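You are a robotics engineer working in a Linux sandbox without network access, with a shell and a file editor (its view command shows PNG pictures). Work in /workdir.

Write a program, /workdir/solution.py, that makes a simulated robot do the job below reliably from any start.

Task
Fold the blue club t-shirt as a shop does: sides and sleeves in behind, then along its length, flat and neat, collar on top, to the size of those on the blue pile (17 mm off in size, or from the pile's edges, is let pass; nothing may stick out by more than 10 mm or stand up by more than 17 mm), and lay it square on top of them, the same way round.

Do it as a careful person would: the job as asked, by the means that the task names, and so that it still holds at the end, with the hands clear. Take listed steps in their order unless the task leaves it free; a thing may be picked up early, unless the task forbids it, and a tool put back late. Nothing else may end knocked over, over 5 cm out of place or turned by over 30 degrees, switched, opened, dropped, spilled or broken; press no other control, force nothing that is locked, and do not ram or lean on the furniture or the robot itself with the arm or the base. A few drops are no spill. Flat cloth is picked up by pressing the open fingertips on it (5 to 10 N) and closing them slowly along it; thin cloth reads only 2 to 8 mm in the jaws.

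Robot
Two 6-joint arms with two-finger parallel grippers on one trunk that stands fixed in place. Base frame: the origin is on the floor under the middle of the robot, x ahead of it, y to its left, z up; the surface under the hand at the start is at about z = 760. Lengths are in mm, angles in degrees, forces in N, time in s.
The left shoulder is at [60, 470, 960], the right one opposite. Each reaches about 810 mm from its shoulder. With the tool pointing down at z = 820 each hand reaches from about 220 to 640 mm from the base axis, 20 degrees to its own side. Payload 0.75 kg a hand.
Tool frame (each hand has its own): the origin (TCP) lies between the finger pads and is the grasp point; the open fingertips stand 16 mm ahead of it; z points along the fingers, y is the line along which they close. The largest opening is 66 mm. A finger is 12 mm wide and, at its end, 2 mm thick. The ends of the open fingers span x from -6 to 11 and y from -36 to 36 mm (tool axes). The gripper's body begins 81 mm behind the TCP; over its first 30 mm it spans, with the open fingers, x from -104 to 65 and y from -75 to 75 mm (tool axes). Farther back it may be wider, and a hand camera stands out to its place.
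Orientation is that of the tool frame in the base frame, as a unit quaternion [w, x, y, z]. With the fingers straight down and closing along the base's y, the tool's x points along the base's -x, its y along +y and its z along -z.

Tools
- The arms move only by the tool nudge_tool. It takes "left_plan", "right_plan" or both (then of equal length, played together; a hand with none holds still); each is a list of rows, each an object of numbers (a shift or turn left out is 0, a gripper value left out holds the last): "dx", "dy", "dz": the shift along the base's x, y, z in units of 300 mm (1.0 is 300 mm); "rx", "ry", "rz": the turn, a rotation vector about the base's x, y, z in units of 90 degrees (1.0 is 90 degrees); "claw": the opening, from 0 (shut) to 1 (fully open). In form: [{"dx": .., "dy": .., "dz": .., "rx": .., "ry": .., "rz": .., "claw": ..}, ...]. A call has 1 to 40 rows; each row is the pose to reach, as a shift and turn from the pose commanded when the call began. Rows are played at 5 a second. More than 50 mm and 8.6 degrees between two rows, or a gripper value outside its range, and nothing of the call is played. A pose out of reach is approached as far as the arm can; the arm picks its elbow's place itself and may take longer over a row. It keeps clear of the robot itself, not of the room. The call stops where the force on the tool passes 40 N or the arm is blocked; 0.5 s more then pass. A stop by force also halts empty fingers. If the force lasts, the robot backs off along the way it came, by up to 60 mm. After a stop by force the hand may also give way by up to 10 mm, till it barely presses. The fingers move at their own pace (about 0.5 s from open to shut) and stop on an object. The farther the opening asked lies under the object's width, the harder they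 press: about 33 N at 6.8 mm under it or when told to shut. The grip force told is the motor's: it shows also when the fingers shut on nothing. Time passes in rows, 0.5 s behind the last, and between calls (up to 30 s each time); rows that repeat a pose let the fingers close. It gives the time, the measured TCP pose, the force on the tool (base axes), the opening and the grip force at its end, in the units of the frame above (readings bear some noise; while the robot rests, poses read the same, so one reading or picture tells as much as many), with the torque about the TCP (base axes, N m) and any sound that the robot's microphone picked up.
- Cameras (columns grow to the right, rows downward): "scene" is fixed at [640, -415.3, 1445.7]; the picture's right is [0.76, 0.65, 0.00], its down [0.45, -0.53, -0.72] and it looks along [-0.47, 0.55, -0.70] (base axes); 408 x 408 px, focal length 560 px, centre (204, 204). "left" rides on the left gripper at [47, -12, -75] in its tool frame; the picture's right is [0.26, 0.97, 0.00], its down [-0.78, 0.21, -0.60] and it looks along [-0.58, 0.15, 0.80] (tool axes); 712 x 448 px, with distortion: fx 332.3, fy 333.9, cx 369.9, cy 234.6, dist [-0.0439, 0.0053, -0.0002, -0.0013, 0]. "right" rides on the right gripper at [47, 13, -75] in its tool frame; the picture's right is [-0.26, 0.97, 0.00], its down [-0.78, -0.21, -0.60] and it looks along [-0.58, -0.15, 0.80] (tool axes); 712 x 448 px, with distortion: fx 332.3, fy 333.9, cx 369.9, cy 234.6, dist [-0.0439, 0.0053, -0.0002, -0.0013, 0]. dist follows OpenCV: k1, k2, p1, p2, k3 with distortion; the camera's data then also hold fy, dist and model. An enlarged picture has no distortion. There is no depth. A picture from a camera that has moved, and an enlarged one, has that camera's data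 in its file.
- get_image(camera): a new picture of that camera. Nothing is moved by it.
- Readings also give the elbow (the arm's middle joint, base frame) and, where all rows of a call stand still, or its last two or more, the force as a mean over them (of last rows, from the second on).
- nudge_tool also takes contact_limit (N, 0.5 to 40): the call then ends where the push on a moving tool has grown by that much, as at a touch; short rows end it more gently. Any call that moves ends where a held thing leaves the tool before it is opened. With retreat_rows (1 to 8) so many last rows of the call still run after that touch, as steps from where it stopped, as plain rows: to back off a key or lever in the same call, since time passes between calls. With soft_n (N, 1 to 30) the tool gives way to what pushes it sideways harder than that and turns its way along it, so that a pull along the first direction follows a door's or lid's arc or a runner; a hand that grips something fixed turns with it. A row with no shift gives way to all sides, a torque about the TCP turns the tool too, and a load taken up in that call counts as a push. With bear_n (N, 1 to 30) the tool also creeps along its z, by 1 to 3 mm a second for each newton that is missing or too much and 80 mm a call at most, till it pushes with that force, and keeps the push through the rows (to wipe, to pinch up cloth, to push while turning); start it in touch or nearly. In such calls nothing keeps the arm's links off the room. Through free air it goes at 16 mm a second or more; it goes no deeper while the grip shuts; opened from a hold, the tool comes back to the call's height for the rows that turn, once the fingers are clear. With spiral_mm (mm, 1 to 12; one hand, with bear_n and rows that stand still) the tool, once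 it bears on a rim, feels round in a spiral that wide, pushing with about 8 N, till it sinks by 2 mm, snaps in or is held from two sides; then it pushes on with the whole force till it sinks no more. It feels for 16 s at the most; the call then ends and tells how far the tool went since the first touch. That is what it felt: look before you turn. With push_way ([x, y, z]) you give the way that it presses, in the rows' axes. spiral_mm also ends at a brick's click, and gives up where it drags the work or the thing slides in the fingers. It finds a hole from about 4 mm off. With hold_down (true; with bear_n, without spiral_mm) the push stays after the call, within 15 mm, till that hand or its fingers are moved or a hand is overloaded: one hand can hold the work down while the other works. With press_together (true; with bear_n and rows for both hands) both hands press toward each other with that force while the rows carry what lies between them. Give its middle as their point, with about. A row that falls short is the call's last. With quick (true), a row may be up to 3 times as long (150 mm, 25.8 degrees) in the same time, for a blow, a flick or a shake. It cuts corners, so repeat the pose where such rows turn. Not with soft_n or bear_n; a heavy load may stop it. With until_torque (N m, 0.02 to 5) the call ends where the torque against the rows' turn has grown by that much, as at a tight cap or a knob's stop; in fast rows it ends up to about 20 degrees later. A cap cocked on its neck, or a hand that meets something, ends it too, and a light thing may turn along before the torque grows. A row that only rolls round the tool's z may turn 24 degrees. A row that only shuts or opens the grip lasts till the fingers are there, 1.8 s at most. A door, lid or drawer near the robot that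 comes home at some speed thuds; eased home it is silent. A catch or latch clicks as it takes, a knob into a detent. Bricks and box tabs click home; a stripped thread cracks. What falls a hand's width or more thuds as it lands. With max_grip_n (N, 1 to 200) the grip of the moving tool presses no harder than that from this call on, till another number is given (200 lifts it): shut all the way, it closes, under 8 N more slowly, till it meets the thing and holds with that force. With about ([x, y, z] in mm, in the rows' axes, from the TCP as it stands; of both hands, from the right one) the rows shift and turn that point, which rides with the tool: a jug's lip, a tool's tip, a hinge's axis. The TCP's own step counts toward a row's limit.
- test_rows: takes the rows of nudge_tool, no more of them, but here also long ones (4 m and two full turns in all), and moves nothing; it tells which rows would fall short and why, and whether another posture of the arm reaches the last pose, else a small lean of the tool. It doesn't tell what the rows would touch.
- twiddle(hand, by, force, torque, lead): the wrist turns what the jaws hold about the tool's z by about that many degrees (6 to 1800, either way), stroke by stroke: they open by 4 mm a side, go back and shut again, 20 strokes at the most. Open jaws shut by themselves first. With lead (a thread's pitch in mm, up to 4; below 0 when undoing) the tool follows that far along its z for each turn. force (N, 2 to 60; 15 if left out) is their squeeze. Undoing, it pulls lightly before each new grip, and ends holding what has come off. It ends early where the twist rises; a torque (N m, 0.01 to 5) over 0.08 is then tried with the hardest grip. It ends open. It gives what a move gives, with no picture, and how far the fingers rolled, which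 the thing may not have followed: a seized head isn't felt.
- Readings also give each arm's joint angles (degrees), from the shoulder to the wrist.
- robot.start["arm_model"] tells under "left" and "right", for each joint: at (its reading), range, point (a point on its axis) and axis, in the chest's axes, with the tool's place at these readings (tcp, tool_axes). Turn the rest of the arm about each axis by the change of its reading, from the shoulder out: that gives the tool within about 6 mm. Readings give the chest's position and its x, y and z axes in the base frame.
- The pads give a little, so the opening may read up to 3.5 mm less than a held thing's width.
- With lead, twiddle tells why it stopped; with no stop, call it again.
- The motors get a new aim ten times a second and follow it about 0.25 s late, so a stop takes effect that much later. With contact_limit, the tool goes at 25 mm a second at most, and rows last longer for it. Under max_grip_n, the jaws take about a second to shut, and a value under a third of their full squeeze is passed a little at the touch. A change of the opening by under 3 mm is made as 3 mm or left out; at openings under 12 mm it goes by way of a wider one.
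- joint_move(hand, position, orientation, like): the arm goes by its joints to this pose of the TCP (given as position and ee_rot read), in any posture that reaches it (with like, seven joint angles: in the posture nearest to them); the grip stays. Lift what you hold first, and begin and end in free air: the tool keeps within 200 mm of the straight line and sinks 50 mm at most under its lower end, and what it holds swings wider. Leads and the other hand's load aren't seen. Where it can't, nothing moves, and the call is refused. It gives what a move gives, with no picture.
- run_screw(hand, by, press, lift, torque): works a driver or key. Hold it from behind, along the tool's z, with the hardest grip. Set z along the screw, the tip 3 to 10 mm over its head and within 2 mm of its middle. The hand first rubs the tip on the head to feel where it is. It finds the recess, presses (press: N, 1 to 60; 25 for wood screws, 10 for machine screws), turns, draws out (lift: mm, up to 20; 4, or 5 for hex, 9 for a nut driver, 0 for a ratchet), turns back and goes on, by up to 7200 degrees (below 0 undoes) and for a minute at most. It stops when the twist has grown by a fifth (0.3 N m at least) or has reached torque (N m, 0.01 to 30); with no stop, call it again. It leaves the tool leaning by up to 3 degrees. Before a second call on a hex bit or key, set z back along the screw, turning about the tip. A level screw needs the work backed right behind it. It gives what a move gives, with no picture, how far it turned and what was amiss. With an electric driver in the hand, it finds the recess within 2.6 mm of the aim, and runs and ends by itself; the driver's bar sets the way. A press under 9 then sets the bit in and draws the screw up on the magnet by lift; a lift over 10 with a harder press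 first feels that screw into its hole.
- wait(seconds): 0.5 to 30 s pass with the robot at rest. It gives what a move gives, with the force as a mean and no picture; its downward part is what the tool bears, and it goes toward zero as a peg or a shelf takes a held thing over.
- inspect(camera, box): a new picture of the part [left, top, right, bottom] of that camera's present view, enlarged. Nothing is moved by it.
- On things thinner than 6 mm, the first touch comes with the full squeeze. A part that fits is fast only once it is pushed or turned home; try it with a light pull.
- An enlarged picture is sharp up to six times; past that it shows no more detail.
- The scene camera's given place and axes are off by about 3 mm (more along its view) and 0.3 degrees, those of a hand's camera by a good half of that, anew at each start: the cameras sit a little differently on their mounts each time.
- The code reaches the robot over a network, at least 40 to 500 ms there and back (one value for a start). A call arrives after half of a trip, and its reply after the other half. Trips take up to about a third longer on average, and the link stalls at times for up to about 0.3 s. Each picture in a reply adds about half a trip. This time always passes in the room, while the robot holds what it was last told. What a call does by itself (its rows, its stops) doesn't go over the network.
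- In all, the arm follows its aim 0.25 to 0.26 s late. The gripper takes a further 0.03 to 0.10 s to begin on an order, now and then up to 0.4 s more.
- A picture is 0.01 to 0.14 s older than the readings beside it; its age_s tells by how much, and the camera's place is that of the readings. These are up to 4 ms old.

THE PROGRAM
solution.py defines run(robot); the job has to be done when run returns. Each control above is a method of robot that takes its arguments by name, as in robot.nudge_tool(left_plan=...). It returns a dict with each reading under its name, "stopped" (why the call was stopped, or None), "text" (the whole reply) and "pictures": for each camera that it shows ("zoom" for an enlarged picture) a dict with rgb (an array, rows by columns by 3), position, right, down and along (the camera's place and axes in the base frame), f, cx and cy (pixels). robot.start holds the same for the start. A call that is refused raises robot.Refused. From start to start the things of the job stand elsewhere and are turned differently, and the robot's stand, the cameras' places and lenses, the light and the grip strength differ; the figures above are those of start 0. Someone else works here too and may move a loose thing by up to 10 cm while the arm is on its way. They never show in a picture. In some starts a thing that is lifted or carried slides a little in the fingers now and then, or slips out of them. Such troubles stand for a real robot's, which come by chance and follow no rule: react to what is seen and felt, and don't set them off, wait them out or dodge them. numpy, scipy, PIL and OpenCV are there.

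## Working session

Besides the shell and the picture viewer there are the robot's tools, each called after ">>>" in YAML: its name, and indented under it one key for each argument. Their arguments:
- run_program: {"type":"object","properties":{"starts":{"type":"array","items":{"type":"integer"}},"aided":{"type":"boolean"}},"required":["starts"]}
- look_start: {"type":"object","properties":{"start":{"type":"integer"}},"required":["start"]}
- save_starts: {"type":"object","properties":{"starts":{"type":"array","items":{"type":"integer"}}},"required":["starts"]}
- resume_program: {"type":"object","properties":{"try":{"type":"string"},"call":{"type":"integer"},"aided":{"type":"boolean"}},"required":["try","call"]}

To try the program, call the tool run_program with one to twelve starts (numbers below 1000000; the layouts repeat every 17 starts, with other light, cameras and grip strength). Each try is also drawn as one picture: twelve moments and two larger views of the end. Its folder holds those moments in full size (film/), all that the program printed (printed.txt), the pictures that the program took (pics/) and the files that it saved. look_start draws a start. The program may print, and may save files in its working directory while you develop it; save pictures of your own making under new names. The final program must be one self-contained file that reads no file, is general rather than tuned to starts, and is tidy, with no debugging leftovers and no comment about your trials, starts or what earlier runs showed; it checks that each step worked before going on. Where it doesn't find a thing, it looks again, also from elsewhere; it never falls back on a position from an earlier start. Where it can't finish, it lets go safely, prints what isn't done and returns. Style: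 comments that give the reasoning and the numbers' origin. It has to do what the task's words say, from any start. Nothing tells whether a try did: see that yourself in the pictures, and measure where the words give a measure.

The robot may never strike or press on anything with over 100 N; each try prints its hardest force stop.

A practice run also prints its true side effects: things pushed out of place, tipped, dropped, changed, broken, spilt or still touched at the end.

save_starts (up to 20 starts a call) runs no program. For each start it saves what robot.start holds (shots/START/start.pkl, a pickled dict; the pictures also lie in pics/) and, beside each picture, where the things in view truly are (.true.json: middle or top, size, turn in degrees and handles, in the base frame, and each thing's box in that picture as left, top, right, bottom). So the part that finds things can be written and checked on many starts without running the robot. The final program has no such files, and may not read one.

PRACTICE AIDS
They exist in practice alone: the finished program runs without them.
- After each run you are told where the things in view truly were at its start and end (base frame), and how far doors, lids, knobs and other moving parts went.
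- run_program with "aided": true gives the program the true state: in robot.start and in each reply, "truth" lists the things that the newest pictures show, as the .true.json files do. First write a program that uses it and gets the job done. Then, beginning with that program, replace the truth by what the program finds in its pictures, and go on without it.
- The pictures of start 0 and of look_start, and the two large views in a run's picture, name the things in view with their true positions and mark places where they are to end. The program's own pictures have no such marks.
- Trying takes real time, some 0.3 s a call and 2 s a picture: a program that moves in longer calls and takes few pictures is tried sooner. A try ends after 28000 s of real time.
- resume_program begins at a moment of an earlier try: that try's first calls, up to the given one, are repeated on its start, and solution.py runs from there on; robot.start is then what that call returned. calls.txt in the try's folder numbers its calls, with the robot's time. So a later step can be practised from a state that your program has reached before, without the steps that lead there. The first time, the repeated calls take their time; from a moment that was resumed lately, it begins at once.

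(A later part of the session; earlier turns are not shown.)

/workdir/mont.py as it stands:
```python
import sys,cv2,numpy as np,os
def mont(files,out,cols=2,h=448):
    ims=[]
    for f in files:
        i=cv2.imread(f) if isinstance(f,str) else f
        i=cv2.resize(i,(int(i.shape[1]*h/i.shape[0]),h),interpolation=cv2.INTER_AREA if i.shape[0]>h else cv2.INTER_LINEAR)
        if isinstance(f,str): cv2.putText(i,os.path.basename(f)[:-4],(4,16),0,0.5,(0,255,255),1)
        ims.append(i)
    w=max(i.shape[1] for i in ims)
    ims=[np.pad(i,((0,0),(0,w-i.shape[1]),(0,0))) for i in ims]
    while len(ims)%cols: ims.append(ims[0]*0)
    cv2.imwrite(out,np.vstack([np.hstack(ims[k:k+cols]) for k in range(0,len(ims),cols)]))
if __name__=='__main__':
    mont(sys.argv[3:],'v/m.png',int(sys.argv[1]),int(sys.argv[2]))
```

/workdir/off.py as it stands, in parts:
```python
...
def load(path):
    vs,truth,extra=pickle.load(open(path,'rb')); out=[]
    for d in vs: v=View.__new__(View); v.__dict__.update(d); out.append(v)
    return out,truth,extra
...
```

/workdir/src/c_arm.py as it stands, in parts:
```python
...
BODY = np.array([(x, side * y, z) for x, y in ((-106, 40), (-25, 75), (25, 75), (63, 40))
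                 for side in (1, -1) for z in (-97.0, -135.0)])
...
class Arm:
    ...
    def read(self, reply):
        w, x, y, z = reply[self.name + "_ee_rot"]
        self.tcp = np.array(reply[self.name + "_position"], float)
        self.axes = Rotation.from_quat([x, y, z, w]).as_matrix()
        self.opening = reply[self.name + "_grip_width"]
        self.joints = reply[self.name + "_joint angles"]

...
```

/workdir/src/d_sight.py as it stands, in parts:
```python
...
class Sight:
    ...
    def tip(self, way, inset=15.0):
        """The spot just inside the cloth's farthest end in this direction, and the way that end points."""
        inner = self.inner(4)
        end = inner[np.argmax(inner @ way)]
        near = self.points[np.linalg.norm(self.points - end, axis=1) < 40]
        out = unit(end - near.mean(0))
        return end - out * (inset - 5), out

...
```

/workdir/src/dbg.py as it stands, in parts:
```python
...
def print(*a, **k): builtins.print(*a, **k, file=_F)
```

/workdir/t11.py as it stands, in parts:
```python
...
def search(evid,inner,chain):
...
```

>>> run_program:
  starts: [1]

```text
start 1: the program ran to its end; ended at 48 s after 185 calls; force stops 0; side effects: none; picture: runs/049_start1/film.png
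truly, at the start (base frame, mm): blue club t-shirt middle [395.0, 77.0, 782.0], its own corners (two of the hem, then the upper outer ends) [[450.0, 80.0, 763.0], [389.0, 73.0, 762.0], [389.0, 147.0, 761.0], [392.0, -46.0, 761.0]], the middle of its top edge [340.0, 62.0, 762.0], 22% lying open; folded club t-shirt middle [445.0, 362.0, 791.0], turned -61.0 degrees; folded club t-shirt middle [451.0, 366.0, 770.0], turned -64.0 degrees
truly, at the end (base frame, mm): blue club t-shirt middle [395.0, 77.0, 782.0], its own corners (two of the hem, then the upper outer ends) [[450.0, 80.0, 763.0], [389.0, 73.0, 762.0], [389.0, 147.0, 761.0], [392.0, -46.0, 761.0]], the middle of its top edge [340.0, 62.0, 762.0], 22% lying open; folded club t-shirt middle [445.0, 362.0, 791.0], turned -61.0 degrees; folded club t-shirt middle [451.0, 366.0, 770.0], turned -64.0 degrees
```

```bash
cd /workdir; grep -v '^   #' runs/049_start1/log.txt | head -8 | cut -c1-400; wc -l runs/049_start1/log.txt
```

```text
-178 -30 0 0 x0 382.0 lastok 208 left hand would fall short: row 31, 32, 33, 34 (row 31: the arm would meet the robot's body; short by 6.0 mm and 0.0 degrees; no clear posture reaches the last pose from here)
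-178 -30 0 12 x0 400.0 lastok 250 left hand would fall short: row 32, 33, 34, 35, 36, 37 (row 32: the arm would meet the robot's body; short by 7.0 mm and 0.0 degrees; no clear posture reaches the last pose from here)
-178 -30 0 24 x0 400.0 lastok 292 left hand would fall short: row 14, 15, 16, 17, 18, 19, 20, 21, 22, 23, 24, 25, 26, 27, 28, 29, 30, 31, 32, 33, 34, 35, 36, 37 (row 14: the arm would meet the robot's body; short by 7.0 mm and 0.0 degrees; no clear posture reaches the last pose from here)
-178 -30 0 36 x0 400.0 lastok 334 left hand would fall short: row 10, 11, 12, 13, 14, 15, 16, 17, 18, 19, 20, 21, 22, 23, 24, 25, 26, 27, 28, 29, 30, 31, 32, 33, 34, 35, 36, 37 (row 10: the arm would meet the robot's body; short by 3.0 mm and 0.0 degrees; no clear posture reaches the last pose from here)
-178 -30 25 0 x0 382.0 lastok 184 left hand would fall short: row 33, 34 (row 33: the arm would meet the robot's body; short by 8.0 mm and 0.0 degrees; no clear posture reaches the last pose from here)
-178 -30 25 12 x0 400.0 lastok 184 left hand would fall short: row 34, 35, 36, 37 (row 34: the arm would meet the robot's body; short by 9.0 mm and 0.0 degrees; no clear posture reaches the last pose from here)
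-178 -30 25 24 x0 400.0 lastok 184 left hand would fall short: row 31, 32, 33, 34, 35, 36, 37 (row 31: the arm would meet the robot's body; short by 8.0 mm and 0.0 degrees; no clear posture reaches the last pose from here)
-178 -30 25 36 x0 400.0 lastok 334 left hand would fall short: row 10, 11, 12, 13, 14, 15, 16, 17, 18, 19, 20, 21, 22, 23, 24, 25, 26, 27, 28, 29, 30, 31, 32, 33, 34, 35, 36, 37 (row 10: the arm would meet the robot's body; short by 4.0 mm and 0.0 degrees; no clear posture reaches the last pose from here)
185 runs/049_start1/log.txt
```

```bash
cd /workdir && cat > t38.py <<'E'
exec(open('off.py').read())
res=pickle.load(open('runs/049_start1/body.pkl','rb'))
for facing,y,h,lean,P,text in res:
    m=re.search(r"row (\d+): ([^;]*); short by ([\d.]+)",text)
    if not m: print(facing,y,h,lean,'none'); continue
    i=int(m.group(1))-1; tip,ax=P[i]
    body=tip+BODY@ax.T; w=tip-ax[:,2]*216; k=np.argmin(body[:,0])
    print(facing,y,h,lean,'x',tip[0],m.group(2)[:28],m.group(3),'wrist',w[[0,2]],'body',body[k][[0,2]], 'first' if i==0 else '')
E
python3 t38.py | grep -v ' 200 '
```

```text
-178 -30 0 0 x 202.0 the arm would meet the robot 6.0 wrist [202. 976.] body [ 94.7 857. ] 
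-178 -30 0 12 x 214.0 the arm would meet the robot 7.0 wrist [169.1 971.3] body [ 80.9 869.7] 
-178 -30 0 24 x 322.0 the arm would meet the robot 7.0 wrist [234.1 957.3] body [169.  839.7] 
-178 -30 0 36 x 346.0 the arm would meet the robot 3.0 wrist [219.  934.7] body [179.8 806.1] 
-178 -30 25 0 x 190.0 the arm would meet the robot 8.0 wrist [ 190. 1001.] body [ 82.7 882. ] 
-178 -30 25 12 x 202.0 the arm would meet the robot 9.0 wrist [157.1 996.3] body [ 68.9 894.7] 
-178 -30 25 24 x 220.0 the arm would meet the robot 8.0 wrist [132.1 982.3] body [ 67.  864.7] 
-178 -30 25 36 x 346.0 the arm would meet the robot 4.0 wrist [219.  959.7] body [179.8 831.1] 
-178 -30 56 0 x 184.0 the arm would meet the robot 3.0 wrist [ 184. 1032.] body [ 76.7 913. ] 
-178 -30 56 12 x 184.0 the arm would meet the robot 7.0 wrist [ 139.1 1027.3] body [ 50.9 925.7] 
-178 -30 56 24 x 190.0 the arm would meet the robot 7.0 wrist [ 102.1 1013.3] body [ 37.  895.7] 
-178 -30 56 36 x 202.0 the arm would meet the robot 4.0 wrist [ 75.  990.7] body [ 35.8 862.1] 
-178 -30 120 0 none
-178 -30 120 12 none
-178 -30 120 24 none
-178 -30 120 36 none
-178 20 0 0 x 202.0 the arm would meet the robot 6.0 wrist [202. 976.] body [ 94.7 857. ] 
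-178 20 0 12 x 214.0 the arm would meet the robot 7.0 wrist [169.1 971.3] body [ 80.9 869.7] 
-178 20 0 24 x 322.0 the arm would meet the robot 7.0 wrist [234.1 957.3] body [169.  839.7] 
-178 20 0 36 x 346.0 the arm would meet the robot 3.0 wrist [219.  934.7] body [179.8 806.1] 
-178 20 25 0 x 190.0 the arm would meet the robot 8.0 wrist [ 190. 1001.] body [ 82.7 882. ] 
-178 20 25 12 x 202.0 the arm would meet the robot 9.0 wrist [157.1 996.3] body [ 68.9 894.7] 
-178 20 25 24 x 220.0 the arm would meet the robot 8.0 wrist [132.1 982.3] body [ 67.  864.7] 
-178 20 25 36 x 346.0 the arm would meet the robot 4.0 wrist [219.  959.7] body [179.8 831.1] 
-178 20 56 0 none
-178 20 56 12 x 184.0 the arm would meet the robot 7.0 wrist [ 139.1 1027.3] body [ 50.9 925.7] 
-178 20 56 24 x 190.0 the arm would meet the robot 7.0 wrist [ 102.1 1013.3] body [ 37.  895.7] 
-178 20 56 36 x 202.0 the arm would meet the robot 4.0 wrist [ 75.  990.7] body [ 35.8 862.1] 
-178 20 120 0 none
-178 20 120 12 none
-178 20 120 24 none
-178 20 120 36 none
-135 -30 0 0 x 220.0 the arm would meet the robot 7.0 wrist [220. 976.] body [116.8 857. ] 
-135 -30 0 20 x 268.0 the arm would meet the robot 4.0 wrist [194.1 963. ] body [124.8 851.5] 
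-135 -30 0 36 x 328.0 the arm would meet the robot 6.0 wrist [201.  934.7] body [165.1 808.5] 
-135 -30 25 0 x 208.0 the arm would meet the robot 9.0 wrist [ 208. 1001.] body [104.8 882. ] 
-135 -30 25 20 x 238.0 the arm would meet the robot 6.0 wrist [164.1 988. ] body [ 94.8 876.5] 
-135 -30 25 36 x 310.0 the arm would meet the robot 7.0 wrist [183.  959.7] body [147.1 833.5] 
-135 -30 56 0 x 196.0 the arm would meet the robot 4.0 wrist [ 196. 1032.] body [ 92.8 913. ] 
-135 -30 56 20 x 202.0 the arm would meet the robot 9.0 wrist [ 128.1 1019. ] body [ 58.8 907.5] 
-135 -30 56 36 x 232.0 the arm would meet the robot 6.0 wrist [105.  990.7] body [ 69.1 864.5] 
-135 -30 120 0 none
-135 -30 120 20 none
-135 -30 120 36 none
-135 20 0 0 x 220.0 the arm would meet the robot 6.0 wrist [220. 976.] body [116.8 857. ] 
-135 20 0 20 x 268.0 the arm would meet the robot 4.0 wrist [194.1 963. ] body [124.8 851.5] 
-135 20 0 36 x 328.0 the arm would meet the robot 6.0 wrist [201.  934.7] body [165.1 808.5] 
-135 20 25 0 x 208.0 the arm would meet the robot 8.0 wrist [ 208. 1001.] body [104.8 882. ] 
-135 20 25 20 x 238.0 the arm would meet the robot 6.0 wrist [164.1 988. ] body [ 94.8 876.5] 
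-135 20 25 36 x 310.0 the arm would meet the robot 7.0 wrist [183.  959.7] body [147.1 833.5] 
-135 20 56 0 x 196.0 the arm would meet the robot 3.0 wrist [ 196. 1032.] body [ 92.8 913. ] 
-135 20 56 20 x 202.0 the arm would meet the robot 9.0 wrist [ 128.1 1019. ] body [ 58.8 907.5] 
-135 20 56 36 x 232.0 the arm would meet the robot 6.0 wrist [105.  990.7] body [ 69.1 864.5] 
-135 20 120 0 none
-135 20 120 20 none
-135 20 120 36 none
-90 -30 0 0 x 214.0 the arm would meet the robot 5.0 wrist [214. 976.] body [139. 857.] 
-90 -30 0 20 x 274.0 the arm would meet the robot 6.0 wrist [200.1 963. ] body [157.4 861.2] 
-90 -30 0 35 x 298.0 the arm would meet the robot 6.0 wrist [174.1 936.9] body [159.1 827.6] 
-90 -30 0 45 x 304.0 the arm would meet the robot 7.0 wrist [151.3 912.7] body [155.5 802.4] 
-90 -30 25 0 x 208.0 the arm would meet the robot 6.0 wrist [ 208. 1001.] body [133. 882.] 
-90 -30 25 20 x 232.0 the arm would meet the robot 4.0 wrist [158.1 988. ] body [115.4 886.2] 
-90 -30 25 35 x 292.0 the arm would meet the robot 6.0 wrist [168.1 961.9] body [153.1 852.6] 
-90 -30 25 45 x 304.0 the arm would meet the robot 7.0 wrist [151.3 937.7] body [155.5 827.4] 
-90 -30 56 0 x 196.0 the arm would meet the robot 4.0 wrist [ 196. 1032.] body [121. 913.] 
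-90 -30 56 20 x 202.0 the arm would meet the robot 9.0 wrist [ 128.1 1019. ] body [ 85.4 917.2] 
-90 -30 56 35 x 226.0 the arm would meet the robot 4.0 wrist [102.1 992.9] body [ 87.1 883.6] 
-90 -30 56 45 x 292.0 the arm would meet the robot 3.0 wrist [139.3 968.7] body [143.5 858.4] 
-90 -30 120 0 none
-90 -30 120 20 none
-90 -30 120 35 none
-90 -30 120 45 none
-90 20 0 0 x 214.0 the arm would meet the robot 4.0 wrist [214. 976.] body [139. 857.] 
-90 20 0 20 x 274.0 the arm would meet the robot 6.0 wrist [200.1 963. ] body [157.4 861.2] 
-90 20 0 35 x 298.0 the arm would meet the robot 6.0 wrist [174.1 936.9] body [159.1 827.6] 
-90 20 0 45 x 304.0 the arm would meet the robot 7.0 wrist [151.3 912.7] body [155.5 802.4] 
-90 20 25 0 x 208.0 the arm would meet the robot 5.0 wrist [ 208. 1001.] body [133. 882.] 
-90 20 25 20 x 232.0 the arm would meet the robot 4.0 wrist [158.1 988. ] body [115.4 886.2] 
-90 20 25 35 x 292.0 the arm would meet the robot 6.0 wrist [168.1 961.9] body [153.1 852.6] 
-90 20 25 45 x 304.0 the arm would meet the robot 7.0 wrist [151.3 937.7] body [155.5 827.4] 
-90 20 56 0 x 196.0 the arm would meet the robot 4.0 wrist [ 196. 1032.] body [121. 913.] 
-90 20 56 20 x 202.0 the arm would meet the robot 9.0 wrist [ 128.1 1019. ] body [ 85.4 917.2] 
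-90 20 56 35 x 226.0 the arm would meet the robot 4.0 wrist [102.1 992.9] body [ 87.1 883.6] 
-90 20 56 45 x 292.0 the arm would meet the robot 3.0 wrist [139.3 968.7] body [143.5 858.4] 
-90 20 120 0 none
-90 20 120 20 none
-90 20 120 35 none
-90 20 120 45 none
0 -30 0 0 x 196.0 the arm would meet the robot 7.0 wrist [196. 976.] body [133. 857.] 
0 -30 0 24 x 268.0 the arm would meet the robot 8.0 wrist [180.1 957.3] body [155.5 857.7] 
0 -30 0 36 x 280.0 the arm would meet the robot 6.0 wrist [153.  934.7] body [149.7 832.2] 
0 -30 0 48 x 286.0 the arm would meet the robot 8.0 wrist [125.5 904.5] body [143.5 803.5] 
0 -30 25 0 x 184.0 the arm would meet the robot 8.0 wrist [ 184. 1001.] body [121. 882.] 
0 -30 25 24 x 220.0 the arm would meet the robot 5.0 wrist [132.1 982.3] body [107.5 882.7] 
0 -30 25 36 x 280.0 the arm would meet the robot 7.0 wrist [153.  959.7] body [149.7 857.2] 
0 -30 25 48 x 286.0 the arm would meet the robot 8.0 wrist [125.5 929.5] body [143.5 828.5] 
0 -30 56 0 none
0 -30 56 24 x 190.0 the arm would meet the robot 4.0 wrist [ 102.1 1013.3] body [ 77.5 913.7] 
0 -30 56 36 x 196.0 the arm would meet the robot 5.0 wrist [ 69.  990.7] body [ 65.7 888.2] 
0 -30 56 48 x 208.0 the arm would meet the robot 5.0 wrist [ 47.5 960.5] body [ 65.5 859.5] 
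0 -30 120 0 none
0 -30 120 24 none
0 -30 120 36 none
0 -30 120 48 none
0 20 0 0 x 196.0 the arm would meet the robot 7.0 wrist [196. 976.] body [133. 857.] 
0 20 0 24 x 268.0 the arm would meet the robot 8.0 wrist [180.1 957.3] body [155.5 857.7] 
0 20 0 36 x 280.0 the arm would meet the robot 6.0 wrist [153.  934.7] body [149.7 832.2] 
0 20 0 48 x 286.0 the arm would meet the robot 8.0 wrist [125.5 904.5] body [143.5 803.5] 
0 20 25 0 x 184.0 the arm would meet the robot 9.0 wrist [ 184. 1001.] body [121. 882.] 
0 20 25 24 x 220.0 the arm would meet the robot 5.0 wrist [132.1 982.3] body [107.5 882.7] 
0 20 25 36 x 280.0 the arm would meet the robot 7.0 wrist [153.  959.7] body [149.7 857.2] 
0 20 25 48 x 286.0 the arm would meet the robot 8.0 wrist [125.5 929.5] body [143.5 828.5] 
0 20 56 0 none
0 20 56 24 x 190.0 the arm would meet the robot 4.0 wrist [ 102.1 1013.3] body [ 77.5 913.7] 
0 20 56 36 x 196.0 the arm would meet the robot 5.0 wrist [ 69.  990.7] body [ 65.7 888.2] 
0 20 56 48 x 208.0 the arm would meet the robot 5.0 wrist [ 47.5 960.5] body [ 65.5 859.5] 
0 20 120 0 none
0 20 120 24 none
0 20 120 36 none
0 20 120 48 none
```

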